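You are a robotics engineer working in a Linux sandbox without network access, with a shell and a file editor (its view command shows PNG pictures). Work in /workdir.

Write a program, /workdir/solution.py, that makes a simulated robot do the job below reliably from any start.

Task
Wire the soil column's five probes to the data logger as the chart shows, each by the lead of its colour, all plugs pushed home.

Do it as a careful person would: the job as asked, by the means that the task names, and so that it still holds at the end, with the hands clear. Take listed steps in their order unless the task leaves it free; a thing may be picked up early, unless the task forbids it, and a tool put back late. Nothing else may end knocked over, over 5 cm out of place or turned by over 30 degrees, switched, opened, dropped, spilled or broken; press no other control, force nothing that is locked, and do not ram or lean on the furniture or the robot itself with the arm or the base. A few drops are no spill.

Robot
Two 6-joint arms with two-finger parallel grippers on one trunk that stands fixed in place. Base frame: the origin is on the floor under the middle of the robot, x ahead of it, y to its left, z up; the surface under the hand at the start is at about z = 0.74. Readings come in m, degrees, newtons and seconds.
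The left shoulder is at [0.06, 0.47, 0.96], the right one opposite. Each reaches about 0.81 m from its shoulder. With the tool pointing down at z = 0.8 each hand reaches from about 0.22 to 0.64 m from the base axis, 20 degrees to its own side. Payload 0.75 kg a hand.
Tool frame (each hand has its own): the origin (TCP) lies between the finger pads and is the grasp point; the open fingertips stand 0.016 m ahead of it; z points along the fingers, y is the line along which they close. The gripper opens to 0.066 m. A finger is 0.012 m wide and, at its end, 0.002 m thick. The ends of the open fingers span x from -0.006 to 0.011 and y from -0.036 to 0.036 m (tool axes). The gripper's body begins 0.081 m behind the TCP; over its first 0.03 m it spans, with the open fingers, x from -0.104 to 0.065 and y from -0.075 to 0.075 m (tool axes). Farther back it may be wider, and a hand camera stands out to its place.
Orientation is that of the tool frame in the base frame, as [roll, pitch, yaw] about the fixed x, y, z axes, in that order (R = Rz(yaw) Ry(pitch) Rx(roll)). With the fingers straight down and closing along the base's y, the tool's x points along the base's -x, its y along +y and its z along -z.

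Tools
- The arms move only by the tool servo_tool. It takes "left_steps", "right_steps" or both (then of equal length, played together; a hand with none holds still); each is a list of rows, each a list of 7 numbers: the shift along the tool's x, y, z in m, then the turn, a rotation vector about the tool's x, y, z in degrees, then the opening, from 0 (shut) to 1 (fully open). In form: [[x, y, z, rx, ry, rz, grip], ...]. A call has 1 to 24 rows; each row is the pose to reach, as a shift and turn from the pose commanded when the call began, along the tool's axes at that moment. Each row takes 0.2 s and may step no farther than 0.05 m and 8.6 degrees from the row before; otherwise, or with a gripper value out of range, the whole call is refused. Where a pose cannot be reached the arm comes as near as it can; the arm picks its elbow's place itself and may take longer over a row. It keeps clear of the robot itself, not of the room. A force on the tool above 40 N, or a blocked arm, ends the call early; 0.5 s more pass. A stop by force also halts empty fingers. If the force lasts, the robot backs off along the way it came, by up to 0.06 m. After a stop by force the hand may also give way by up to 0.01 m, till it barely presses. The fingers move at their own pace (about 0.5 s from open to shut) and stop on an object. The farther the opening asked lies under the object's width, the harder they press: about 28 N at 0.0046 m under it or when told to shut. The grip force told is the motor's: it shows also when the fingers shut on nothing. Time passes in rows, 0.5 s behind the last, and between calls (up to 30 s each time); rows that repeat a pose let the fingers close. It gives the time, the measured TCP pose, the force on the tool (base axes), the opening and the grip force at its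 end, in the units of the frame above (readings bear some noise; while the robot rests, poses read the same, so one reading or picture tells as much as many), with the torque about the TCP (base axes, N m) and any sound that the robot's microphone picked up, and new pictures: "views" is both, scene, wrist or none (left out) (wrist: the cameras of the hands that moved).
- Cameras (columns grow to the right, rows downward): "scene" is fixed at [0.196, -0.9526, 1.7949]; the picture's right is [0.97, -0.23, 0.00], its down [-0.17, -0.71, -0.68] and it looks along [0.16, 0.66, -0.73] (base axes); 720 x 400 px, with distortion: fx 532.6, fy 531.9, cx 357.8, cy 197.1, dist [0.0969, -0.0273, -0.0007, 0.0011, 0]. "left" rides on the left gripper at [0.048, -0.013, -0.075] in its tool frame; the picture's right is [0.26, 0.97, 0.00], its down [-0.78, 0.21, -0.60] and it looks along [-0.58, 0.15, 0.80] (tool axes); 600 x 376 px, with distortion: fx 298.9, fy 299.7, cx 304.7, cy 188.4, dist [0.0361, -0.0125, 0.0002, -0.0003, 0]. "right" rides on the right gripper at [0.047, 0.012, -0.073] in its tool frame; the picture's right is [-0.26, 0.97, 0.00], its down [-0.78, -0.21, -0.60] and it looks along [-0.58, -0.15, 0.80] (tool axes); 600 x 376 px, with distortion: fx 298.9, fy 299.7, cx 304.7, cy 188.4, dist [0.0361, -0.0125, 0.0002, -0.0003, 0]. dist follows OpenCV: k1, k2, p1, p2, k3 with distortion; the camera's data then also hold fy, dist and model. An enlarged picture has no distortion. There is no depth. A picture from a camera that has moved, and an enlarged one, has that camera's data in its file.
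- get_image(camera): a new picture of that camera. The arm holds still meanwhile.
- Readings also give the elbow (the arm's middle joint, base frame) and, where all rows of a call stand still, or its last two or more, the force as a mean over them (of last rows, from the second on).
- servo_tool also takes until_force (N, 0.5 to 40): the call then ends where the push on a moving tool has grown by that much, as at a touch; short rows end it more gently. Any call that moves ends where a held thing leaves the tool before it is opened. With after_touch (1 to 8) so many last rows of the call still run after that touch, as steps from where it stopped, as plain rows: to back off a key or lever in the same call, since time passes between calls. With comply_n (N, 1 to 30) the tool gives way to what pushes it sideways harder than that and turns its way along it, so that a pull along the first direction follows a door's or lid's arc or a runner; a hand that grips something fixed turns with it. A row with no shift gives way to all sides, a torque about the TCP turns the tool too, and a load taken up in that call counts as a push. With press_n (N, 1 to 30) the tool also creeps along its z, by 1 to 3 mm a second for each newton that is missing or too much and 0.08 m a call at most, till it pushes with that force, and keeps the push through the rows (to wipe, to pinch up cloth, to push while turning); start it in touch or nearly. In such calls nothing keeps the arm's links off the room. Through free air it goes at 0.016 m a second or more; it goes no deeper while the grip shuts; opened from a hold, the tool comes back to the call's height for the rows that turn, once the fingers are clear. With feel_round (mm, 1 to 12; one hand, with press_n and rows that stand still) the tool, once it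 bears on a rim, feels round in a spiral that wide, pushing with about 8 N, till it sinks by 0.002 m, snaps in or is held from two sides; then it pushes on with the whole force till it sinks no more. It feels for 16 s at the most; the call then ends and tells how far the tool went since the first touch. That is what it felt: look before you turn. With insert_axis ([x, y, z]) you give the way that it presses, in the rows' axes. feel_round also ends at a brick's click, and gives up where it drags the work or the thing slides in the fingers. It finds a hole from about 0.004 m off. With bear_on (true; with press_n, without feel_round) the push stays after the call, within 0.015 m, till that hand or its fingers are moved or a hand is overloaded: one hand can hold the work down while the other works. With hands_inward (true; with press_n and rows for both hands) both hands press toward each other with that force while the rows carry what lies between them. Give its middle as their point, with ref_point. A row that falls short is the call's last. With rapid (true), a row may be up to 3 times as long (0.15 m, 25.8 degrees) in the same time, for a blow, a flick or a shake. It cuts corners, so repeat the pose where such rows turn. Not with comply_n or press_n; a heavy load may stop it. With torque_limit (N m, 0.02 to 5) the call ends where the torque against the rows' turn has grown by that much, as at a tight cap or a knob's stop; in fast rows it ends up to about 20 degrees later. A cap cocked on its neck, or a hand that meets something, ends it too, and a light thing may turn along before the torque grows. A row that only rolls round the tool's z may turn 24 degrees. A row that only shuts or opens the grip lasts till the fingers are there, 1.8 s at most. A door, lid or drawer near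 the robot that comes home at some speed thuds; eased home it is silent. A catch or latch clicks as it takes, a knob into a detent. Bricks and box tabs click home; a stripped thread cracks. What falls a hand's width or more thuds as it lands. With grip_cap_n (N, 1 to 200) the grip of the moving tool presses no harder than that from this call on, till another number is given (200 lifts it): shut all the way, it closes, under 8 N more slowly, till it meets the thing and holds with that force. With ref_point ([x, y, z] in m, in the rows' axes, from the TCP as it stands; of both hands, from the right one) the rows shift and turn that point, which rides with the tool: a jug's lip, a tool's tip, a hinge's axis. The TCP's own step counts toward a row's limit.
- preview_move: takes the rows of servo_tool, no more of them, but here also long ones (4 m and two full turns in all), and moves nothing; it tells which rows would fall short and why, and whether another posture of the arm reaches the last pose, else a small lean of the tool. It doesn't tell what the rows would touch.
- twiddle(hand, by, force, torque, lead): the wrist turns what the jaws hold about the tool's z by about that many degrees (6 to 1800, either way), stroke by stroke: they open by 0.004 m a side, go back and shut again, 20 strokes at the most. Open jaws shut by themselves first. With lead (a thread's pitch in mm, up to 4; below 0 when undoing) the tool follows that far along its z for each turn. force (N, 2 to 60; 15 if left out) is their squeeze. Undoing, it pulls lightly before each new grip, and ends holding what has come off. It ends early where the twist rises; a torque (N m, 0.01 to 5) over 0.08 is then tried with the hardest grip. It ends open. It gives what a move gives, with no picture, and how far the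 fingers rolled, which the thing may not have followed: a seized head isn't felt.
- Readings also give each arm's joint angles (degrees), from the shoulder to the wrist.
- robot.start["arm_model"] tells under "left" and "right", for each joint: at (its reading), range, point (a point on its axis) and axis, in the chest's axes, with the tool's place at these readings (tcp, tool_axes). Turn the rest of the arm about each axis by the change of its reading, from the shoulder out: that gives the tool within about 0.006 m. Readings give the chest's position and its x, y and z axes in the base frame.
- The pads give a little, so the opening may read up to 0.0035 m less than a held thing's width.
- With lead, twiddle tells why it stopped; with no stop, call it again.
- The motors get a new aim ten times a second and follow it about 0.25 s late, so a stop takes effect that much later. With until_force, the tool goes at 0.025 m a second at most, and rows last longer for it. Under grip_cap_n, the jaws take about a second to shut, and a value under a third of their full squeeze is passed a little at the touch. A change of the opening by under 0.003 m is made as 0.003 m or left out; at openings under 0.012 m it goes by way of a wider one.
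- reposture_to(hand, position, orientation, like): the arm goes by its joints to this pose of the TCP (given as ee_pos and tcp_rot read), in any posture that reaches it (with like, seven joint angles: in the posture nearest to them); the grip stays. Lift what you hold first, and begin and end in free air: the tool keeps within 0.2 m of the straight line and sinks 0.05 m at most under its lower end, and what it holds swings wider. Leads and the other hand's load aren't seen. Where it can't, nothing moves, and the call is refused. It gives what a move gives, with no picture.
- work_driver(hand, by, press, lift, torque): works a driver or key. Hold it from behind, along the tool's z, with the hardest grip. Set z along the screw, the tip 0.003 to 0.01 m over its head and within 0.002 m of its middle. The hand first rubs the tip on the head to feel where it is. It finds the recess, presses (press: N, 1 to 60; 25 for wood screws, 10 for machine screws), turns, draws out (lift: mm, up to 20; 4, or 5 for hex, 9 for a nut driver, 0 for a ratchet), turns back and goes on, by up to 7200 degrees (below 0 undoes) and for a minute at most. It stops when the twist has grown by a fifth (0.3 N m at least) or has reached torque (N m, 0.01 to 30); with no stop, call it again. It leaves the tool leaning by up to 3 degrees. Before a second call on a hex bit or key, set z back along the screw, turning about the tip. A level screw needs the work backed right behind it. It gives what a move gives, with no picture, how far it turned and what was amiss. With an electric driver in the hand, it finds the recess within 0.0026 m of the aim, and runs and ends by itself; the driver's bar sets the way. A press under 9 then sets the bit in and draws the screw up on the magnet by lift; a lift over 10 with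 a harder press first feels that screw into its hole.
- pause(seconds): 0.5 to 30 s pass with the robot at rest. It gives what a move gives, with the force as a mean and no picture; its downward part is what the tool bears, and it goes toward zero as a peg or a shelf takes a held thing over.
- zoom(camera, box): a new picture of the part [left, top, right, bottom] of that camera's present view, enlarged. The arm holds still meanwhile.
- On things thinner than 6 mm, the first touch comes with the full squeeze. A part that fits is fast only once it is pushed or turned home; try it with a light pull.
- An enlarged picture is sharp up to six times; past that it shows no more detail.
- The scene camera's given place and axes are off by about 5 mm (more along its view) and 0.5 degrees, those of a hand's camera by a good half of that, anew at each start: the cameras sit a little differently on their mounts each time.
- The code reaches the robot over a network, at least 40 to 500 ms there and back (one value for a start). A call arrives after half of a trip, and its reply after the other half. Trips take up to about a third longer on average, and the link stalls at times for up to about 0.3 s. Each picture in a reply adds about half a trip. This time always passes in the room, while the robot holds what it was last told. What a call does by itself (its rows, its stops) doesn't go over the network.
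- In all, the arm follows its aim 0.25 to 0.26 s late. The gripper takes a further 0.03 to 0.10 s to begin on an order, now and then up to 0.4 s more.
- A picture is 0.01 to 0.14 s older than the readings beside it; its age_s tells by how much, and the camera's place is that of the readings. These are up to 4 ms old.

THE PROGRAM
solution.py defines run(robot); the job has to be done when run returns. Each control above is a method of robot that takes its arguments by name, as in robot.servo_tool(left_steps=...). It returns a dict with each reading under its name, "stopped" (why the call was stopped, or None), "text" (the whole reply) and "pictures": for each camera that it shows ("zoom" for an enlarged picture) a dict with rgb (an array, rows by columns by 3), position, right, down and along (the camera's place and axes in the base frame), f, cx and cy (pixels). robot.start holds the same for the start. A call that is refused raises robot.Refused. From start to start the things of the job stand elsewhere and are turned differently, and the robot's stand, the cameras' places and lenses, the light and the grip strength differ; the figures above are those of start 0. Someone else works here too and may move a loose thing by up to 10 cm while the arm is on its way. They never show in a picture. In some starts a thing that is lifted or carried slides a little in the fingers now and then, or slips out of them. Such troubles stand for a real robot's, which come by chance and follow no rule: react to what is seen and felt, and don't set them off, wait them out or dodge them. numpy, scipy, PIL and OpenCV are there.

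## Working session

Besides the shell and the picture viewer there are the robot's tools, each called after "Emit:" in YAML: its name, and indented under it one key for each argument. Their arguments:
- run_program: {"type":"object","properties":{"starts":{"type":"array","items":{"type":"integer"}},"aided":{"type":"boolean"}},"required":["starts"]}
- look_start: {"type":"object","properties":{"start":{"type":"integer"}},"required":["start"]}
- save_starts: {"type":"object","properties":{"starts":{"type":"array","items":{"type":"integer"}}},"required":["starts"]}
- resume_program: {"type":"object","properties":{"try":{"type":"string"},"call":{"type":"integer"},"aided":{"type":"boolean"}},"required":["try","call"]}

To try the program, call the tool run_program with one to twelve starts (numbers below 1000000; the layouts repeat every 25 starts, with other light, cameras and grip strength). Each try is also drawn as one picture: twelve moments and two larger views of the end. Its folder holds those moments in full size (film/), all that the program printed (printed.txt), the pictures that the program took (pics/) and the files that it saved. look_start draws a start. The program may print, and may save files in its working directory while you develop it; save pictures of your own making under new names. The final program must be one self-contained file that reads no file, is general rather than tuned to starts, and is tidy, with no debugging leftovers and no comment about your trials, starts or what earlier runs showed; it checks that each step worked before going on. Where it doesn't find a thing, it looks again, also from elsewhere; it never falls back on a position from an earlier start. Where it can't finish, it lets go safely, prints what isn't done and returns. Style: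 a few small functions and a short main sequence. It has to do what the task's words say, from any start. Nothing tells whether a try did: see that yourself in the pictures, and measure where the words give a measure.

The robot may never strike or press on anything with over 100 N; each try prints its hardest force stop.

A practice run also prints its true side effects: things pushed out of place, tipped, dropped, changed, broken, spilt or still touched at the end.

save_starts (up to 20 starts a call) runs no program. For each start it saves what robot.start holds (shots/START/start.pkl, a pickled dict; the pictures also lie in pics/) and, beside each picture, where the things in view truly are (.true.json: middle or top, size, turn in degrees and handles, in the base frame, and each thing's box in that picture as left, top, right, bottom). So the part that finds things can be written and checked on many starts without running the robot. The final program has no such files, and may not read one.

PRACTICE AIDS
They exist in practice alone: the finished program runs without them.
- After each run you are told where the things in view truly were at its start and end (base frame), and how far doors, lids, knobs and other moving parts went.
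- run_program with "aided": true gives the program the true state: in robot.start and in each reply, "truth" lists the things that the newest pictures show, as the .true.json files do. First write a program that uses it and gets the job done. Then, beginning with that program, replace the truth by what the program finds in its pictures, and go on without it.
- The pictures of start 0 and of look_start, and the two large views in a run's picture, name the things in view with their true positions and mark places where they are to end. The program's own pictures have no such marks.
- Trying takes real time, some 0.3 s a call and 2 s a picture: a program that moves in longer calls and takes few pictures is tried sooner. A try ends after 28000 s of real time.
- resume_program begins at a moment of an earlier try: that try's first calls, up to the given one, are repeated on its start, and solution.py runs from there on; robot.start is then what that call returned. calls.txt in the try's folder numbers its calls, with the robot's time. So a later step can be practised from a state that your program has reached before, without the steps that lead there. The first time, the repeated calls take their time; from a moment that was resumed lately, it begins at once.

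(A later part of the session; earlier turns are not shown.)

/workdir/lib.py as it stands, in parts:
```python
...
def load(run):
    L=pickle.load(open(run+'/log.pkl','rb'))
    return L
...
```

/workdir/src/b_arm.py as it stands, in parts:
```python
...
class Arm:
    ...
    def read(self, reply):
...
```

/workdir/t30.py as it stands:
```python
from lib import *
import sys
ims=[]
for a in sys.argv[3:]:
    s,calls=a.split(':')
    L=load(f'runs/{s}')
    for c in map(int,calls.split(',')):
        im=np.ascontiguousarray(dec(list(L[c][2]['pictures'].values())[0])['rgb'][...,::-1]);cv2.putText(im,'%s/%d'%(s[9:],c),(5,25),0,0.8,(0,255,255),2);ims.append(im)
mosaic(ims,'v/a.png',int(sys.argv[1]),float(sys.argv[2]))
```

```bash
cd /workdir; for s in 107 103; do echo "#### $s"; grep -E '^== left|TROUBLE|BROKE|drag|cordgrip|close' runs/027_start$s/out.txt | cut -c1-200 | awk '/== left/{p=1} p' | head -60; done
```

```text
#### 107
== left blue 137 [0.5281 0.4647 0.7468] 81 0.89 {'red': 0.0, 'green': 0.0, 'blue': 0.0, 'white': 0.0, 'yellow': 0.0}
  close 144 [([0.525, 0.464, 0.748], 81, 0.01, 0.89)]
TROUBLE 166 the hand cannot get at the blue plug
== left blue 177 [0.5282 0.4648 0.7464] 81 0.89 {'red': 0.0, 'yellow': 0.0, 'green': 0.0, 'blue': 0.0, 'white': 0.0}
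  close 182 []
  close 188 [([0.526, 0.464, 0.748], 81, 0.01, 0.89)]
TROUBLE 207 the hand cannot get at the blue plug
== left green 217 [0.2698 0.3757 0.7451] 87 0.92 {'red': 0.0, 'green': 0.0, 'blue': 0.0, 'white': 0.0, 'yellow': 0.0}
  close 221 [([0.27, 0.375, 0.748], 87, 0.0, 0.89)]
== left blue 295 [0.5286 0.4657 0.7459] 80 0.89 {'red': 0.0, 'blue': 0.0, 'white': 0.0, 'yellow': 0.0}
  close 302 [([0.525, 0.464, 0.748], 82, 0.0, 0.88)]
TROUBLE 317 the hand cannot get at the blue plug
== left yellow 329 [0.4592 0.4692 0.7457] 89 1.0 {'red': 0.0, 'yellow': 0.0, 'blue': 0.0, 'white': 0.0}
  close 336 [([0.456, 0.471, 0.748], 89, 0.01, 0.88)]
== left red 405 [0.3512 0.2687 0.7467] 83 1.0 {'red': 0.0, 'blue': 0.0, 'white': 0.0}
  close 408 [([0.351, 0.271, 0.747], 83, -0.0, 0.89)]
== left white 479 [0.3108 0.3732 0.746 ] 94 0.89 {'blue': 0.0, 'white': 0.0}
  close 482 [([0.31, 0.373, 0.748], 94, -0.0, 0.88)]
== left blue 550 [0.5284 0.466  0.7459] 80 0.88 {'blue': 0.0}
  close 557 []
  close 561 [([0.526, 0.464, 0.748], 82, 0.0, 0.88)]
TROUBLE 575 the hand cannot get at the blue plug
== left blue 582 [0.5278 0.4646 0.7467] 81 0.89 {'blue': 0.0}
  close 589 [([0.525, 0.464, 0.748], 81, 0.01, 0.89)]
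TROUBLE 603 the hand cannot get at the blue plug
== left blue 609 [0.5282 0.4657 0.7462] 80 0.89 {'blue': 0.0}
  close 615 []
  close 620 [([0.526, 0.464, 0.748], 81, 0.0, 0.89)]
TROUBLE 638 the hand cannot get at the blue plug
== left blue 646 [0.5284 0.466  0.7459] 80 0.89 {'blue': 0.0}
  close 653 [([0.524, 0.464, 0.748], 81, 0.01, 0.89), ([0.523, 0.454, 0.748], 81, 0.0, 0.55)]
TROUBLE 669 the hand cannot get at the blue plug
== left blue 675 [0.5283 0.4658 0.7459] 80 0.89 {'blue': 0.0}
  close 682 []
  close 688 [([0.526, 0.464, 0.748], 81, 0.01, 0.88)]
TROUBLE 701 the hand cannot get at the blue plug
  close 717 [([0.444, -0.257, 0.746], -94, -0.01, 0.86)]
  close 786 [([0.226, -0.353, 0.747], -93, -0.0, 0.84)]
  close 859 [([0.384, -0.283, 0.746], -88, -0.0, 0.81)]
TROUBLE 875 the fingers did not close on the red plug alone
  close 885 [([0.376, -0.372, 0.747], -64, -0.0, 0.77)]
  close 962 [([0.384, -0.283, 0.745], -84, -0.0, 0.84)]
TROUBLE 978 the fingers did not close on the red plug alone
  close 995 [([0.392, -0.248, 0.746], -92, -0.01, 0.86)]
  drag 998 (0, 10, 0, 0.016) plug [ 0.392  -0.2483  0.7462] cord [ 0.4002 -0.1718  0.747 ] spot [ 0.3968 -0.1184  0.7462] 0.11
  cordgrip 0.0022 [-8.5 -6.7  4.3]
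  close 1034 [([0.401, -0.155, 0.745], -73, -0.01, 0.91)]
  close 1109 [([0.384, -0.27, 0.746], -87, -0.01, 0.86)]
#### 103
== left red 132 [0.5648 0.4998 0.7465] 82 0.83 {'red': 0.0, 'yellow': 0.0, 'blue': 0.0, 'white': 0.0, 'green': 0.0}
  close 136 [([0.565, 0.502, 0.747], 84, 0.0, 0.88)]
== left white 232 [0.2796 0.3893 0.7455] 95 0.88 {'yellow': 0.0, 'blue': 0.0, 'white': 0.0, 'green': 0.0}
  close 237 [([0.28, 0.389, 0.747], 95, -0.0, 0.88)]
== left yellow 316 [0.5299 0.4041 0.7454] 82 0.91 {'yellow': 0.0, 'blue': 0.0, 'green': 0.0}
  close 321 [([0.529, 0.403, 0.747], 83, -0.0, 0.75)]
  drag 329 (0, 10, 0, 0.016) plug [0.5287 0.4034 0.7467] cord [0.5059 0.2692 0.747 ] spot [0.4644 0.3339 0.7467] 0.29
  cordgrip 0.0031 [-6.8  3.8 12.7]
== left blue 353 [0.45   0.4143 0.7453] 90 0.91 {'yellow': 0.16, 'blue': 0.0, 'green': 0.0}
  close 360 [([0.449, 0.413, 0.747], 91, -0.0, 0.86)]
== left green 431 [0.4106 0.4696 0.7453] 85 1.0 {'yellow': 0.15, 'green': 0.0}
  close 438 [([0.41, 0.47, 0.747], 84, 0.0, 0.88)]
== left yellow 518 [0.4848 0.3421 0.7465] 75 0.84 {'yellow': 0.14}
  close 525 []
  close 529 [([0.485, 0.343, 0.747], 75, -0.0, 0.72)]
  drag 539 (0, 10, 0, 0.016) plug [0.4853 0.3432 0.7466] cord [0.3995 0.1603 0.747 ] spot [0.4644 0.2754 0.7466] 0.12
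  cordgrip 0.002 [-7.9  9.4  7. ]
BROKE OFF 609 the left hand finds no more plugs
  close 624 [([0.555, -0.313, 0.747], -75, -0.0, 0.86)]
  close 713 [([0.417, -0.345, 0.746], -114, -0.01, 0.86)]
  close 828 [([0.503, -0.239, 0.747], -74, -0.0, 0.88)]
TROUBLE 847 the red plug does not show between the fingers
  close 869 [([0.477, -0.237, 0.744], -71, -0.01, 0.89)]
  close 939 [([0.251, -0.228, 0.746], -130, -0.01, 0.84)]
  drag 946 (180, 10, 0, 0.016) plug [ 0.2513 -0.2278  0.746 ] cord [ 0.2904 -0.1858  0.747 ] spot [ 0.3387 -0.1739  0.746 ] 0.1
  cordgrip 0.002 [-5.5 -5.7  7. ]
  close 977 [([0.338, -0.335, 0.747], -94, -0.0, 0.8)]
  close 1055 [([0.371, -0.186, 0.746], -130, -0.01, 0.8)]
== left yellow 1218 [0.4748 0.2776 0.7465] 81 1.0 {'yellow': 0.16}
  close 1225 []
  close 1230 [([0.477, 0.279, 0.744], 80, -0.0, 0.91)]
TROUBLE 1250 the yellow plug does not show between the fingers
== left yellow 1267 [0.4282 0.2848 0.7467] 100 0.78 {'yellow': 0.16}
  close 1275 [([0.426, 0.286, 0.744], 99, -0.01, 0.89)]
  drag 1278 (0, 10, 0, 0.016) plug [0.4263 0.2864 0.7443] cord [0.4313 0.2489 0.747 ] spot [0.3572 0.2756 0.7443] 0.08
  cordgrip 0.0017 [-9.4  5.5 13.7]
== left yellow 1296 [0.299  0.2968 0.7462] 89 0.81 {'yellow': 0.12}
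  close 1303 [([0.3, 0.298, 0.747], 89, -0.0, 0.73)]
== left red 1474 [0.5838 0.3999 0.7464] 60 0.91 {'red': 0.02}
  close 1479 []
  close 1484 [([0.583, 0.399, 0.747], 60, 0.0, 0.89)]
TROUBLE 1499 the hand cannot get at the red plug
== left red 1507 [0.5838 0.3995 0.7465] 60 0.89 {'red': 0.0}
  close 1514 [([0.583, 0.399, 0.747], 60, 0.0, 0.77)]
TROUBLE 1529 the hand cannot get at the red plug
== left red 1536 [0.584  0.3999 0.7464] 60 0.89 {'red': 0.04}
  close 1543 []
  close 1548 [([0.583, 0.399, 0.747], 60, -0.0, 0.89)]
TROUBLE 1564 the hand cannot get at the red plug
== left red 1571 [0.5836 0.3995 0.7468] 61 0.91 {'red': 0.0}
  close 1578 [([0.583, 0.399, 0.747], 60, 0.0, 0.73)]
TROUBLE 1595 the hand cannot get at the red plug
== left red 1602 [0.5836 0.3994 0.7466] 60 0.91 {'red': 0.02}
  close 1609 []
  close 1614 [([0.583, 0.399, 0.747], 60, -0.0, 0.89)]
TROUBLE 1633 the hand cannot get at the red plug
== left red 1639 [0.5838 0.3997 0.7466] 60 0.89 {'red': 0.02}
  close 1646 [([0.583, 0.399, 0.747], 60, 0.0, 0.77)]
  drag 1657 (0, 10, 0, 0.016) plug [0.5829 0.3991 0.7472] cord [0.4561 0.2485 0.747 ] spot [0.4639 0.2865 0.7472] 0.0
  cordgrip 0.0 [-8.5  6.8 10.4]
```

```bash
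cd /workdir; python - <<'E'
import pickle
for s,a,b in ((107,130,210),(107,545,580),(103,125,235),(103,1470,1670)):
    L=pickle.load(open(f'/workdir/runs/027_start{s}/log.pkl','rb'))
    print(s,[(i,L[i][0][0]) for i in range(a,b) if L[i][0] in('get_image','zoom','preview_move')])
E
grep cal runs/027_start107/out.txt | cut -c1-200; sed -n '/== left red 132/,/== left white 232/p' runs/027_start103/out.txt | grep -v ' l to ' | cut -c1-150; grep -E 'seat' runs/027_start103/out.txt | tr '\n' ';' | cut -c1-2000
```

```text
107 [(132, 'g'), (136, 'g'), (144, 'g'), (152, 'g'), (158, 'g'), (166, 'g'), (171, 'g'), (176, 'g'), (182, 'g'), (188, 'g'), (196, 'g'), (200, 'g'), (207, 'g')]
107 [(549, 'g'), (557, 'g'), (561, 'g'), (567, 'g'), (570, 'g'), (575, 'g')]
103 [(126, 'g'), (131, 'g'), (136, 'g'), (137, 'p'), (144, 'g'), (147, 'g'), (155, 'g'), (164, 'g'), (180, 'z'), (189, 'z'), (196, 'z'), (220, 'z'), (226, 'g'), (231, 'g')]
103 [(1473, 'g'), (1479, 'g'), (1484, 'g'), (1489, 'g'), (1493, 'g'), (1499, 'g'), (1506, 'g'), (1514, 'g'), (1519, 'g'), (1523, 'g'), (1529, 'g'), (1535, 'g'), (1543, 'g'), (1548, 'g'), (1554, 'g'), (1558, 'g'), (1564, 'g'), (1570, 'g'), (1578, 'g'), (1585, 'g'), (1589, 'g'), (1595, 'g'), (1601, 'g'), (1609, 'g'), (1614, 'g'), (1623, 'g'), (1627, 'g'), (1633, 'g'), (1638, 'g'), (1646, 'g'), (1655, 'g'), (1656, 'p'), (1657, 'p')]
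left cal [-0.   -0.46  0.01 -0.01  1.44 -1.79] [ 1.4 -2.1 -0.8] [-0.15  0.03 -0.04] [ 0.5364  0.2301  0.7995 -0.0718] 25 [0.18 0.31] [5, 3, 3, 1, 1, 2, 2, 3, 3, 2]
right cal [ 0.01  0.41 -0.25 -0.92  0.75 -0.77] [1.7 2.9 0.1] [ 0.3  -0.03  0.88] [ 0.5394 -0.1928  0.7935 -0.247 ] 41 [0.14 0.39] [5, 5, 4, 4, 4, 3, 4, 4, 4, 4]
== left red 132 [0.5648 0.4998 0.7465] 82 0.83 {'red': 0.0, 'yellow': 0.0, 'blue': 0.0, 'white': 0.0, 'green': 0.0}
  close 136 [([0.565, 0.502, 0.747], 84, 0.0, 0.88)]
  plan (0, 15, -20, 0.021) 0.0
  hover 164 [0.5647 0.5019 0.7468] -0.0 83.8 0.91
  grip 0.0122 [-0.0021  0.0018  0.0144] [-1.7 -0.2  6.9]
   held 180 [-2.7  0.5 15.9] tilt 13.5 yaw 0.1 0.77 
  roll 0
   held 189 [-2.8  0.2 16. ] tilt 13.3 yaw 0.2 0.72 
   socket [-0.5  0.2  0.2] 1.0
   held 196 [-2.9  0.1 16.5] tilt 13.0 yaw 0.2 0.7 
   socket [-0.1 -0.3  0.1] 1.0
   tip [ 0.2 -0.  -0.8]
   push 200 3.0 [3.5 0.6 0.8] [-9.8  2.   1. ] None  
   push 201 3.0 [5.5 0.2 0.2] [-12.7   2.    2.1] None  
   push 202 3.0 [6.8 0.1 0. ] [-15.3   2.9   4.6] None  
   push 203 3.0 [7.9 0.1 0.1] [-11.8   2.6   2.6] None  
   push 204 6.0 [9.9 0.  0.2] [-16.4   3.1   4.1] None  
   push 205 6.0 [10.9  0.2 -0. ] [-19.6   2.5   5.1] None  
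   push 206 9.0 [11.1  0.3  0. ] [-19.1   2.    3.4] None  
   push 207 12.0 [11.9  0.5 -0.1] [-21.8   2.4   3.8] None  
   push 208 12.0 [12.1  0.5 -0.1] [-24.7   3.4   3.4] None  
   push 209 15.0 [14.5  0.2 -0.1] [-18.8   3.    0.8] None  
   push 210 15.0 [16.1  0.2 -0.2] [-25.9   3.    2.4] None SNAP 
   seat 220 [-0.7 -1.  -1.  -1.  -0.7] 1.0
== left white 232 [0.2796 0.3893 0.7455] 95 0.88 {'yellow': 0.0, 'blue': 0.0, 'white': 0.0, 'green': 0.0}
   seat 220 [-0.7 -1.  -1.  -1.  -0.7] 1.0;   seat 302 [ 3.5  0.5  0.  -0.2 -0.2] 1.0;   seat 418 [-0.2 -0.7 -0.7 -0.7 -0.7] 1.0;   seat 504 [-0.7 -1.  -1.  -1.2 -0.7] 1.0;   seat 704 [ 0.  -0.2 -0.5 -0.5 -0.2] 0.99;   seat 772 [ 0.  -0.2  0.   0.3  5. ] 1.0;   seat 929 [0.5 0.  0.  0.3 0.3] 1.0;   seat 1035 [ 0.3  0.  -0.2 -0.2  0. ] 1.0;   seat 1148 [ 0.  -0.5 -0.5 -0.5 -0.2] 0.99;   seat 1159 [4.  0.3 0.  0.  0. ] 1.0;   seat 1166 [ 0.  -0.5 -0.5 -0.5 -0.2] 1.0;   seat 1169 [-0.2 -0.5 -0.5 -0.7 -0.2] 0.99;   seat 1174 [] 0.56;   seat 1179 [ 0.  -0.2 -0.2 -0.2  0.3] 1.0;   seat 1186 [0.3 0.3 0.  0.3 0.5] 1.0;   seat 1192 [ 0.3  0.  -0.2 -0.2  0. ] 0.99;   seat 1198 [ 0.3  0.  -0.2  0.   0. ] 1.0;   seat 1202 [0.5 0.3 0.3 0.3 0.5] 1.0;   seat 1207 [0.5 0.3 0.5 0.8 6. ] 1.0;   seat 1376 [5.3 5.  5.  5.  5.3] 1.0;   seat 1401 [-0.2 -0.2 -0.5 -0.2  0. ] 1.0;   seat 1412 [4.  0.5 0.  0.  0. ] 1.0;   seat 1418 [-0.2 -0.5 -0.7 -0.5 -0.5] 1.0;   seat 1423 [-0.2 -0.5 -0.5 -0.5 -0.2] 0.99;   seat 1428 [-0.5 -0.5 -0.5 -0.5  0. ] 1.0;   seat 1432 [] 0.72;   seat 1439 [0.5 0.3 0.  0.3 0.5] 1.0;   seat 1445 [ 0.3 -0.2 -0.2 -0.2  0. ] 0.99;   seat 1453 [0.8 0.3 0.3 0.3 0.5] 1.0;   seat 1457 [0.8 0.3 0.3 0.3 0.5] 1.0;   seat 1464 [ 0.  -0.2  0.   0.3  6.3] 1.0;   seat 1715 [ 3.8  0.3 -0.2 -0.2 -0.2] 1.0;   seat 1720 [ 0.3 -0.2 -0.5 -0.5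 -0.5] 1.0;   seat 1728 [-0.2 -0.5 -0.5 -0.5 -0.2] 1.0;   seat 1732 [ 0.  -0.2 -0.2  0.   0.3] 1.0;   seat 1736 [] 0.7;   seat 1743 [0.5 0.  0.  0.  0.3] 1.0;   seat 1748 [ 0.  -0.5 -0.5 -0.5 -0.2] 0.99;   seat 1755 [0.5 0.  0.  0.3 0.5] 1.0;   seat 1759 [0.5 0.3 0.3 0.3 0.5] 1.0;   seat 1767 [0.3 0.  0.3 0.5 7. ] 1.0;
```

```bash
cd /workdir; python t30.py 3 1.0 027_start107:144,152,158,166,567,570 027_start103:1484,1489,1493,1499,1655,1519
```

```text
(no output)
```

View /workdir/v/a.png

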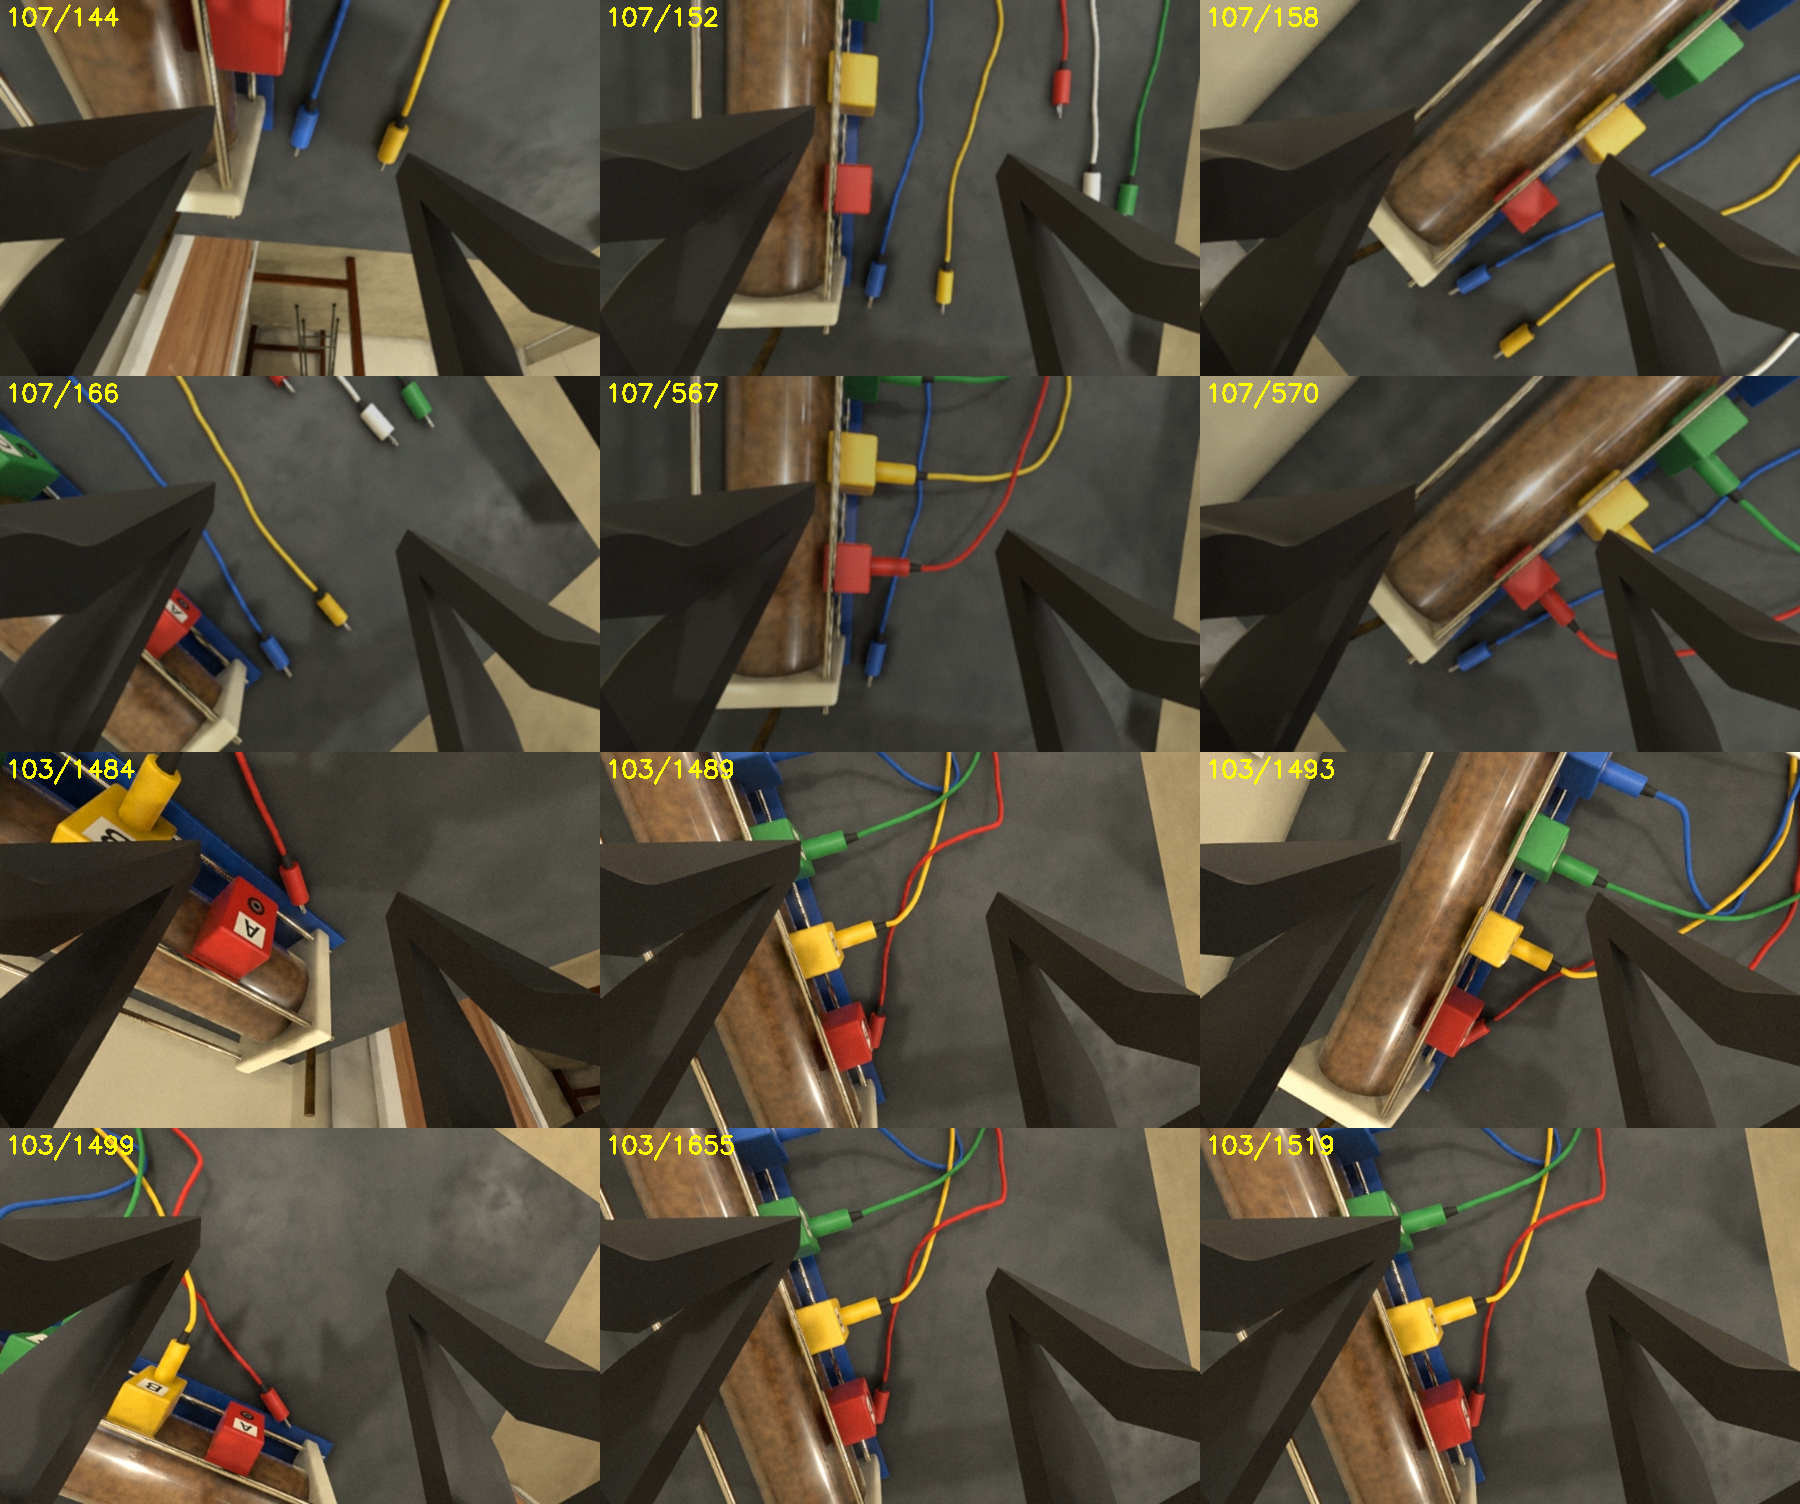

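```bash
cd /workdir; python - <<'E'
import pickle,glob
for f in sorted(glob.glob('/workdir/runs/02[67]_*')):
    L=pickle.load(open(f+'/log.pkl','rb'))
    for i,l in enumerate(L):
        t=l[2].get('text','')
        for x in t.split('\n'):
            if 'heard' in x and 'snap' not in x: print(f[14:],i,x[:100])
E
sed -n '/== right red 8/,/== right green/p' runs/027_start103/out.txt | cut -c1-170 | head -60
```

```text
027_start103 1287 heard: pop
027_start109 757 heard: pop
== right red 821 [ 0.5038 -0.2392  0.7466] -73 0.89 {'red': 0.07, 'green': 0.0, 'white': 0.0}
   821 r to [ 0.4898 -0.174   0.8712] err [-0.4 -2.2 -4.3] [-0.6  0.3  0.1] F [-7.5 -5.5  0.7] w 0.0656 t 1078.7  []
  close 828 [([0.503, -0.239, 0.747], -74, -0.0, 0.88)]
  plan (0, 15, 5, 0.028) 0.0
   830 r to [ 0.4913 -0.238   0.8674] err [-1.  -0.5 -7.2] [-0.3  0.5 -0.1] F [ 8.1  6.6 -1.1] w 0.0275 t 1089.0  []
   831 r to [ 0.4976 -0.2362  0.7927] err [0.8 0.4 4.8] [ 0.3 -0.4 -0. ] F [1.6 1.8 2.3] w 0.0275 t 1090.6  []
  hover 838 [ 0.5026 -0.2401  0.7457] -0.01 -74.0 0.88
   839 r to [ 0.4986 -0.2366  0.7781] err [0.1 0.4 0.1] [-0.2 -0.  -0.3] F [-6.8 -3.7  2.1] w 0.0275 t 1099.1  []
   840 r to [ 0.4995 -0.2363  0.7671] err [ 1.  -0.1 -1. ] [ 0.  -0.1  0.1] F [1.2 1.1 2.2] w 0.0275 t 1100.0  []
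   841 r to [ 0.5    -0.2362  0.7612] err [ 1.1  0.4 -1.5] [ 0.1 -0.2 -0.1] F [-6.1 -4.   2. ] w 0.0275 t 1100.9  []
   842 r to [ 0.5002 -0.2361  0.7587] err [-0.4 -0.5 -0.9] [-0.   0.1 -0.2] F [2.9 1.  5.2] w 0.0275 t 1101.9  []
  grip 0.0122 [-0.001   0.0017  0.0124] [-1.5 -1.1  5.1]
   844 r to [ 0.4891 -0.2237  0.8418] err [-1.6 -2.1 -9. ] [-0.6  0.7 -0.1] F [ 0.7 -0.8 -5. ] w 0.0122 t 1104.7  []
   845 r to [ 0.4432 -0.1711  0.845 ] err [ 3.5 -6.   0.2] [-0.5 -0.3 -0.5] F [10.9  3.6 -4.1] w 0.0122 t 1106.6  []
   held 847 [-1.  0. 12.] tilt 15.1 yaw 0.0 0.0 KEPT 0.00
TROUBLE 847 the red plug does not show between the fingers
   848 r to [ 0.4682 -0.2392  0.85  ] err [-6.4  6.4  0.4] [0.8 0.7 0.5] F [ 4.1  2.5 -3.8] w 0.0122 t 1110.3  []
   849 r to [ 0.4682 -0.2392  0.785 ] err [2.  1.5 5.4] [ 0.5 -0.6 -0.1] F [1.  1.8 2.9] w 0.0122 t 1111.8  []
   850 r to [ 0.4682 -0.2392  0.77  ] err [0.6 0.1 0.9] [ 0.4 -0.2 -0.1] F [1.5 2.2 2.2] w 0.0122 t 1112.7  []
   851 r to [ 0.4682 -0.2392  0.764 ] err [ 1.1 -1.1 -1.2] [-0.2 -0.1 -0.3] F [-6.8 -4.7  1.8] w 0.0122 t 1113.8  []
   852 r to [ 0.4682 -0.2392  0.7605] err [ 0.4 -0.  -1.5] [ 0.2 -0.1 -0. ] F [1.5 0.8 2.7] w 0.0122 t 1114.7  []
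   854 r to [ 0.4646 -0.2234  0.8156] err [-2.6 -0.9 -5.7]  F [-0.7 -1.4 -4. ] w 0.0286 t 1117.3  []
   855 r to [ 0.4621 -0.2243  0.88  ] err [0.4 1.1 0.5]  F [-0.5 -0.5 -4.5] w 0.066 t 1119.0  []
   856 r to [ 0.33 -0.27  0.98] err [-0.3  1.4  2.7] [ 0.3 -0.3 -0.2] F [6.6 4.7 0. ] w 0.066 t 1123.2  []
== right red 862 [ 0.481  -0.2343  0.7465] -82 1.0 {'red': 0.0, 'green': 0.0, 'white': 0.0}
   862 r to [ 0.5155 -0.1775  0.8713] err [1.5 2.2 3.3] [ 0.3 -0.5  0.1] F [-11.6  -7.6  -1. ] w 0.066 t 1135.3  []
  close 869 [([0.477, -0.237, 0.744], -71, -0.01, 0.89)]
  plan (0, 15, 0, 0.024) 0.0
   871 r to [ 0.4759 -0.2327  0.8657] err [-0.1  1.5 -0.9] [0.  0.1 0.1] F [ 9.   5.7 -0.8] w 0.0238 t 1146.7  []
   872 r to [ 0.4759 -0.2327  0.7907] err [0.5 1.4 4. ] [ 0.3 -0.6  0.1] F [1.9 1.8 2.8] w 0.0238 t 1148.4  []
  hover 875 [ 0.4794 -0.2376  0.7429] -0.06 -76.2 0.89
   876 r to [ 0.4784 -0.2338  0.7744] err [-0.5  0.5  0.1] [-0.  -0.1  0.2] F [-7.  -4.5  1.6] w 0.0238 t 1152.1  []
   877 r to [ 0.4784 -0.2338  0.7634] err [ 1. -0. -0.] [0.1 0.  0. ] F [-6.4 -3.3  1.4] w 0.0238 t 1153.0  []
   878 r to [ 0.4784 -0.2338  0.7574] err [ 0.6 -0.4 -0.3] [-0.1 -0.1 -0.2] F [1.6 0.  1.8] w 0.0238 t 1154.0  []
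   879 r to [ 0.4784 -0.2338  0.7549] err [ 0.5 -0.4  1.2] [-0.1 -0.  -0.1] F [1.7 0.5 8.1] w 0.0238 t 1154.9  []
  grip 0.0122 [-0.001   0.0003  0.0136] [ 1.2  0.3 11. ]
   881 r to [ 0.4748 -0.2193  0.8402] err [-1.7 -0.8 -7. ] [-0.2  0.7 -0.2] F [-0.2 -0.8 -4.3] w 0.0122 t 1157.7  []
   882 r to [ 0.4432 -0.1711  0.845 ] err [ 0.8 -1.  -0.5] [-0.2 -0.1  0. ] F [ 4.7  4.3 -2.3] w 0.0122 t 1159.6  []
   held 884 [1.2 0.4 8. ] tilt 22.0 yaw -0.4 0.7 
  roll 10
   885 r to [ 0.4773 -0.1427  0.826 ] err [-0.4  0.1  0.9] [ 0.   0.2 -0.4] F [ 5.2  5.7 -1.5] w 0.0122 t 1164.4  []
   886 r to [ 0.5123 -0.1425  0.801 ] err [2.4 2.5 5.8] [ 0.7 -0.8  0.4] F [-6.9 -4.6  1.8] w 0.0122 t 1165.9  []
   held 889 [1.3 0.4 7.6] tilt 22.8 yaw -0.3 0.7 
   socket [-0.3 -0.4 -0.1] 1.0
   890 r to [ 0.5292 -0.1427  0.8005] err [0.2 0.7 0.8] [-0.2 -0.1  0.5] F [-5.2 -5.3  1.5] w 0.0122 t 1169.8  []
   held 896 [0.9 0.3 7.9] tilt 22.5 yaw -0.3 0.7 
   socket [-0.1  0.3  0.1] 1.0
   897 r to [ 0.5366 -0.1423  0.8008] err [-0.5 -0.2 -0.3] [ 0.1  0.  -0.1] F [-8.1 -5.1  0.6] w 0.0122 t 1177.2  []
   898 r to [ 0.5416 -0.1423  0.8008] err [-0.6  1.1  0.6] [ 0.2  0.1 -0.1] F [-7.2 -5.3  1.9] w 0.0122 t 1178.1  []
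   899 r to [ 0.5446 -0.1422  0.8008] err [-0.1  0.5 -0.6] [ 0.1 -0.  -0.1] F [-8.  -6.4  0.9] w 0.0122 t 1179.1  []
   tip [-2.1  0.4 -0.5]
   push 900 3.0 [ 1.  -1.9  0.8] [-7.8 -5.9  0.8] None  
   push 901 3.0 [3.  0.1 0.2] [-8.1 -4.2  1. ] None  
   push 902 3.0 [4.7 0.  0.3] [-10.9  -6.4   1.5] None  
   push 903 3.0 [5.8 0.1 0. ] [-13.4  -7.7   3.9] None  
   push 904 6.0 [ 7.8 -0.   0.4] [-11.   -6.   -0.1] None  
   push 905 6.0 [ 9.4 -0.1  0.2] [-13.3  -6.6   2.3] None  
   push 906 6.0 [10.2  0.1 -0. ] [-17.3  -7.9   3.8] None  
   push 907 9.0 [10.8 -0.2 -0. ] [-16.9  -5.    3.4] None  
   push 908 12.0 [11.5 -0.3 -0.1] [-22.1  -8.4   3.6] None  
```

```bash
cd /workdir; sed -n '/== left yellow 1267/,/== left yellow 1296/p' runs/027_start103/out.txt | cut -c1-170; grep -n -B22 -A8 '^   757 ' runs/027_start109/out.txt | cut -c1-170; python t30.py 3 1.0 027_start103:1230,1250,1275,1295,847,1303
```

```text
== left yellow 1267 [0.4282 0.2848 0.7467] 100 0.78 {'yellow': 0.16}
   1267 l to [0.4841 0.241  0.8688] err [-5.  -0.5  9.8] [-1.7  1.  -6. ] F [-9.2  5.1  0.5] w 0.0656 t 1656.1  []
   1268 l to [0.4841 0.241  0.8688] err [0.8 0.4 0.2] [ 0.  -0.   0.1] F [-9.7  5.2  0.5] w 0.0656 t 1657.2  []
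  close 1275 [([0.426, 0.286, 0.744], 99, -0.01, 0.89)]
  drag 1278 (0, 10, 0, 0.016) plug [0.4263 0.2864 0.7443] cord [0.4313 0.2489 0.747 ] spot [0.3572 0.2756 0.7443] 0.08
   1279 l to [0.4319 0.2454 0.8686] err [ 1.7 -0.1 -3.9] [0.5 0.  0.6] F [ 8.3 -6.4 -0.9] w 0.016 t 1668.8  []
   1280 l to [0.4319 0.2454 0.7886] err [1.  0.4 5.7] [ 0.1 -0.7 -0.2] F [ 2.2 -1.4  2.4] w 0.016 t 1670.5  []
   1281 l to [0.4319 0.2454 0.7676] err [-1.1  1.3 -1.1] [ 0.2  0.4 -0.3] F [-7.1  4.6  3. ] w 0.016 t 1671.4  []
   1282 l to [0.4319 0.2454 0.7606] err [ 0.5  0.1 -1.3] [-0.1 -0.1 -0.4] F [-6.6  3.9  2.8] w 0.016 t 1672.3  []
   1283 l to [0.4319 0.2454 0.7556] err [ 1.8 -0.7  1.6] [ 0.1 -0.7  0.1] F [-5.3  5.   8.1] w 0.0167 t 1673.2  []
  cordgrip 0.0017 [-9.4  5.5 13.7]
   1285 l to [0.4319 0.2454 0.7786] err [-1.8  1.4 -7.6] [0.3 0.7 0.3] F [-1.3 -0.6 -3.9] w 0.0017 t 1675.3  []
   1286 l to [0.3203 0.2662 0.7759] err [23.6  1.3 12.9] [-1.6 -3.9 -0.2] F [28.7 -1.8 -0.5] w 0.0014 t 1677.6  []
   1287 l to [0.3203 0.2662 0.7609] err [-8.5 -7.3  3.4] [-0.9 -0.  -0.3] F [ 0.4 -2.4  0.9] w 0.0017 t 1679.1  ['heard: pop']
   1290 l to [0.306  0.2504 0.8054] err [-12.5   2.4  -5.9]  F [-1.1  2.3 -4. ] w 0.0235 t 1682.7  []
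   1291 l to [0.2935 0.2528 0.88  ] err [-1.7 -0.5  0.5]  F [-0.6  0.9 -5. ] w 0.0656 t 1684.4  []
   1292 l to [0.33 0.27 0.98] err [-0.9 -1.1  0.8] [-0.3  0.8 -0.1] F [-7.1  4.4 -2.2] w 0.0656 t 1689.1  []
== left yellow 1296 [0.299  0.2968 0.7462] 89 0.81 {'yellow': 0.12}
373-   push 720 13.0 [10.   1.1  1.3] [-16.3  -2.    3.4] None  
374-   push 721 15.0 [10.   1.1  1.4] [-20.4  -4.2   2.8] None  
375-   push 722 17.0 [10.1  1.1  1.4] [-18.2  -0.6   3.7] None  
376-   push 723 19.0 [10.9  1.2  1.2] [-25.4  -5.4   2.9] None  
377-   push 724 19.0 [12.6  0.8  1.9] [-18.3  -1.    1.4] None  
378-   push 725 19.0 [14.8  0.6  1.9] [-23.1  -4.5   2.1] None SNAP 
379-   730 r to [ 0.5535 -0.0723  0.8465] err [-0.7 -0.1 -9.7]  F [ 9.2  7.3 -2.5] w 0.0244 t 1169.5  []
380-   731 r to [ 0.5462 -0.0753  0.8515] err [-0.4 -0.2  0.9] [-0.  -0.2  0.1] F [10.2  6.6 -2.2] w 0.0281 t 1171.3  []
381-   seat 733 [-0.2 -0.2  0.   5.   4.5] 1.0
382-   734 r to [ 0.5456 -0.0753  0.88  ] err [-1.9  0.   0.8]  F [-0.7 -0.2 -3.4] w 0.0659 t 1175.3  []
383-   735 r to [ 0.33 -0.27  0.98] err [0.1 0.6 6.2] [ 0.6 -0.8 -0.5] F [6.1 4.1 0.1] w 0.0659 t 1178.8  []
384-== right red 740 [ 0.4599 -0.2177  0.7465] -84 1.0 {'red': 0.0, 'white': 0.0}
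385-   740 r to [ 0.4585 -0.149   0.8723] err [ 2.7 -0.   9.7] [ 0.3 -0.9 -0.5] F [-6.9 -5.9  0.9] w 0.0659 t 1189.5  []
386-  close 746 [([0.459, -0.22, 0.747], -84, -0.0, 0.75)]
387-  drag 749 (0, 10, 0, 0.016) plug [ 0.4587 -0.2195  0.7468] cord [ 0.4536 -0.1828  0.747 ] spot [ 0.404  -0.1759  0.7468] 0.13
388-   750 r to [ 0.4532 -0.1792  0.8686] err [ 0.8 -0.1 -4.2] [ 0.2 -0.3 -0.3] F [ 8.2  7.3 -2. ] w 0.0155 t 1202.3  []
389-   751 r to [ 0.4532 -0.1792  0.7886] err [ 1. -0.  2.] [-0.  -0.5  0. ] F [0.2 1.  2.8] w 0.0155 t 1204.4  []
390-   752 r to [ 0.4532 -0.1792  0.7676] err [ 0.6 -0.3  0.1] [ 0.1 -0.3 -0.1] F [0.5 0.7 2.5] w 0.0155 t 1205.6  []
391-   753 r to [ 0.4532 -0.1792  0.7606] err [1.4 0.7 1.4] [ 0.1 -0.2  0.1] F [-5.7 -5.5  5. ] w 0.0155 t 1206.9  []
392-   754 r to [ 0.4532 -0.1792  0.7556] err [2.2 1.3 5.2] [ 0.4 -0.5  0.1] F [-1.  -1.  15.4] w 0.0163 t 1208.2  []
393-  cordgrip 0.0048 [-1.2 -1.  14.7]
394-   756 r to [ 0.4532 -0.1792  0.7786] err [ -2.7  -3.4 -11.8] [-0.6  1.  -0.4] F [ 6.7  4.5 -3.4] w 0.0048 t 1215.6  []
395:   757 r to [ 0.3746 -0.1492  0.7784] err [ 0.4 -1.6  0.2] [-0.1 -0.4 -0.4] F [ 5.4  5.8 -3.2] w 0.0048 t 1217.6  ['heard: pop']
396-   758 r to [ 0.3746 -0.1492  0.7634] err [0.8 0.6 4.6] [ 0.4 -0.5 -0.2] F [-3.8 -5.   1.8] w 0.0048 t 1218.9  []
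397-   761 r to [ 0.3742 -0.1404  0.8119] err [-1.3  1.1 -3.7]  F [-0.9  0.  -4.3] w 0.0237 t 1224.3  []
398-   762 r to [ 0.3728 -0.1393  0.88  ] err [-0.2  1.8  2.6]  F [ 0.5 -0.1 -4.5] w 0.0655 t 1226.3  []
399-   763 r to [ 0.33 -0.27  0.98] err [-0.3 -0.7  3.8] [ 0.9 -0.1 -0.1] F [ 6.6  4.8 -0.6] w 0.0655 t 1231.2  []
400-== right white 768 [ 0.3849 -0.294   0.7456] -50 1.0 {'red': 0.0, 'white': 0.0}
401-   768 r to [ 0.3451 -0.2376  0.8713] err [0.8 1.7 4.4] [ 0.7 -0.6  0.3] F [2.  1.2 3.1] w 0.0655 t 1241.3  []
402-  close 775 [([0.385, -0.294, 0.747], -50, 0.0, 0.86)]
403-  plan (0, 15, 0, 0.028) 0.0
```

View /workdir/v/a.png

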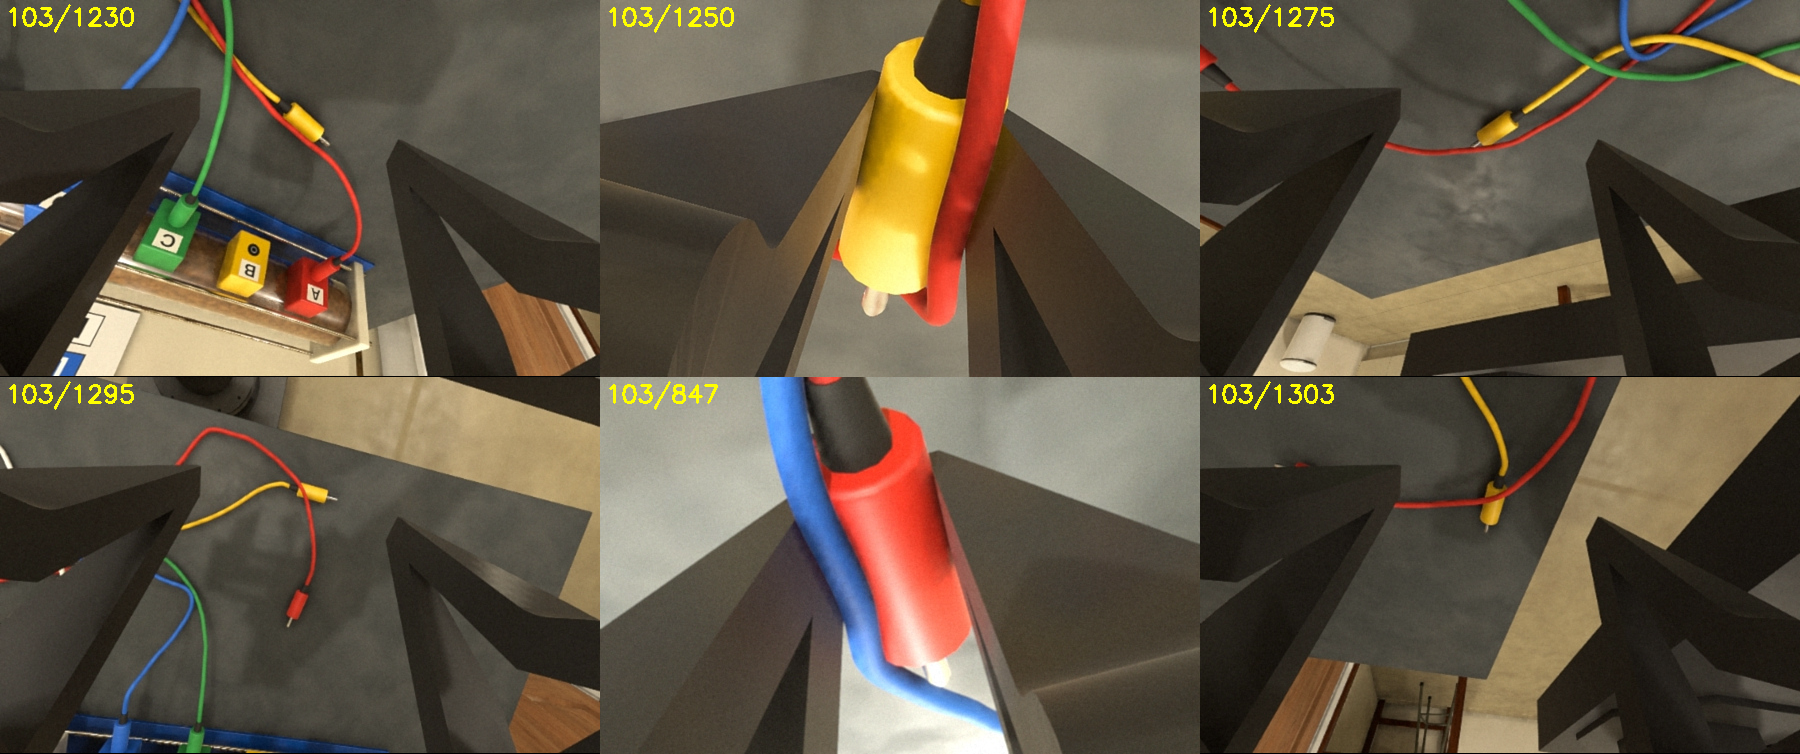

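```bash
cd /workdir; cat > t55.py <<'E'
import glob,re,sys
for f in sorted(sum([glob.glob(a) for a in sys.argv[1:]],[])):
    txt=open(f+'/out.txt').read(); seq={}
    for b in txt.split('\n==')[1:]:
        side,col=b.split()[:2]
        m=re.search(r'  plan \((.*?)\) (\S+)',b); d=re.search(r'  drag \d+ .*\] (\S+)\n',b); t=re.search(r'TROUBLE \d+ (.*)',b)
        ok='SNAP' in b
        tr='' if not t else ' '.join(t[1].replace('the ','').replace(col+' plug','').split()[:4])
        if d:
            w=re.search(r'cordgrip (\S+)',b); s='D%s(w%.1f%s)'%(d[1],float(w[1])*1000 if w else -1,' POP' if 'heard: pop' in b else '')+tr
        elif m: s='P%s:%s'%(m[2],tr or ('ok' if ok else 'lost'))
        else: s='-'+tr
        seq.setdefault((side,col),[]).append(s)
    for k,v in seq.items():
        if len(v)>1 or float(v[0][1:].split(':')[0].split('(')[0] if v[0][0] in 'PD' else 1)>0.05: print(f[5:],k[0][0],k[1],' | '.join(v)[:230])
E
python t55.py 'runs/02[567]_*'
```

```text
025_start14 l yellow P0.0:sits badly in fingers | P0.0:ok
025_start14 r yellow P0.14:fingers did not close | P0.0:sits badly in fingers | P0.0:ok
025_start14 r red P0.08:sits badly in fingers | P0.0:ok
025_start16 r blue -hand cannot get at | -hand cannot get at | -hand cannot get at | -was not found | -hand cannot get at | -was not found | -hand cannot get at | -hand cannot get at
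025_start17 l yellow P0.0:lost | P0.0:ok
025_start17 r yellow P0.0:sits badly in fingers | P0.0:ok
026_start25 l red P0.16:sits badly in fingers | P0.0:ok
026_start25 l yellow D0.0(w0.0) | D0.0(w3.0) | P0.08:ok
026_start25 r yellow D0.0(w3.4) | D0.13(w3.2) | P0.0:sits badly in fingers | D0.17(w2.9) | P0.0:ok
026_start27 r blue -right arm was stopped | -was not found | -was not found | -was not found | P0.04:sits badly in fingers | P0.03:ok
026_start28 l yellow D0.3(w2.9) | P0.02:ok
026_start28 r red P0.03:sits badly in fingers | P0.02:sits badly in fingers | P0.0:ok
026_start28 r green P0.04:lost | P0.0:has moved | D0.0(w1.1) | D0.09(w0.0) | P0.18:has moved | P0.08:fingers did not close | P0.13:right arm was stopped | D0.0(w6.1)right arm was stopped
026_start31 r yellow P0.02:fingers did not close | P0.03:fingers did not close | P0.01:would not go in | D0.0(w0.3) | P0.0:ok
026_start31 r white P0.12:sits badly in fingers | P0.17:has moved | P0.0:ok
026_start33 r blue P0.0:sits badly in fingers | P0.0:ok
026_start33 r red P0.09:fingers did not close | P0.0:sits badly in fingers | P0.0:ok
026_start35 l red D0.01(w2.3) | P0.0:ok
026_start35 l blue -was not found | P0.22:sits badly in fingers | P0.19:ok
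026_start35 r yellow D0.0(w1.8) | P0.0:ok
026_start35 r red P0.04:right arm was stopped | D0.06(w2.1) | P0.0:ok
026_start39 l red P0.0:lost | D0.0(w1.9) | P0.0:ok
026_start39 r yellow P0.0:sits badly in fingers | P0.0:ok
026_start41 r blue D0.0(w1.9) | P0.0:ok
026_start41 r yellow P0.06:ok
026_start47 l yellow D0.09(w2.4) | D0.11(w2.6) | P0.0:ok
026_start48 r yellow P0.0:sits badly in fingers | P0.0:ok
027_start103 l red P0.0:ok | -hand cannot get at | -hand cannot get at | -hand cannot get at | -hand cannot get at | -hand cannot get at | D0.0(w0.0) | -hand cannot get at
027_start103 l yellow D0.29(w3.1) | D0.12(w2.0) | P0.17:does not show between | D0.08(w1.7 POP) | P0.18:ok
027_start103 r red P0.0:does not show between | P0.0:ok
027_start103 r green D0.1(w2.0) | P0.0:ok
027_start104 l red D0.22(w0.0) | P0.18:ok
027_start107 l blue -hand cannot get at | -hand cannot get at | -hand cannot get at | -hand cannot get at | -hand cannot get at | -hand cannot get at | -hand cannot get at | -hand cannot get at
027_start107 r red P0.02:fingers did not close | P0.02:fingers did not close | P0.0:ok
027_start107 r blue D0.11(w2.2) | P0.0:ok
027_start109 r blue P0.0:ok | P0.0:ok
027_start109 r yellow P0.22:ok
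027_start109 r red D0.13(w4.8 POP) | P0.04:has to be gripped | P0.0:ok
027_start111 l red D0.18(w2.1) | D0.15(w2.3) | P0.01:ok
027_start111 r white P0.0:does not show between | P0.0:ok
027_start115 l red D0.08(w1.9) | P0.0:ok
027_start115 r yellow P0.0:sits badly in fingers | P0.0:ok
027_start119 l red D0.09(w3.2) | P0.0:ok
027_start119 r blue P0.0:sits badly in fingers | P0.0:ok
027_start119 r yellow P0.0:place is out of | P0.0:ok
027_start119 r white P0.0:sits badly in fingers | P0.0:does not show between | P0.0:sits badly in fingers | D0.0(w2.7) | P0.0:ok
027_start120 l red D0.13(w2.3) | P0.0:ok
027_start120 r red D0.1(w2.7) | P0.0:ok
027_start121 r yellow P0.0:sits badly in fingers | P0.01:ok
027_start124 r yellow P0.0:sits badly in fingers | P0.0:ok
027_start124 r blue D0.11(w0.0) | P0.0:ok
```

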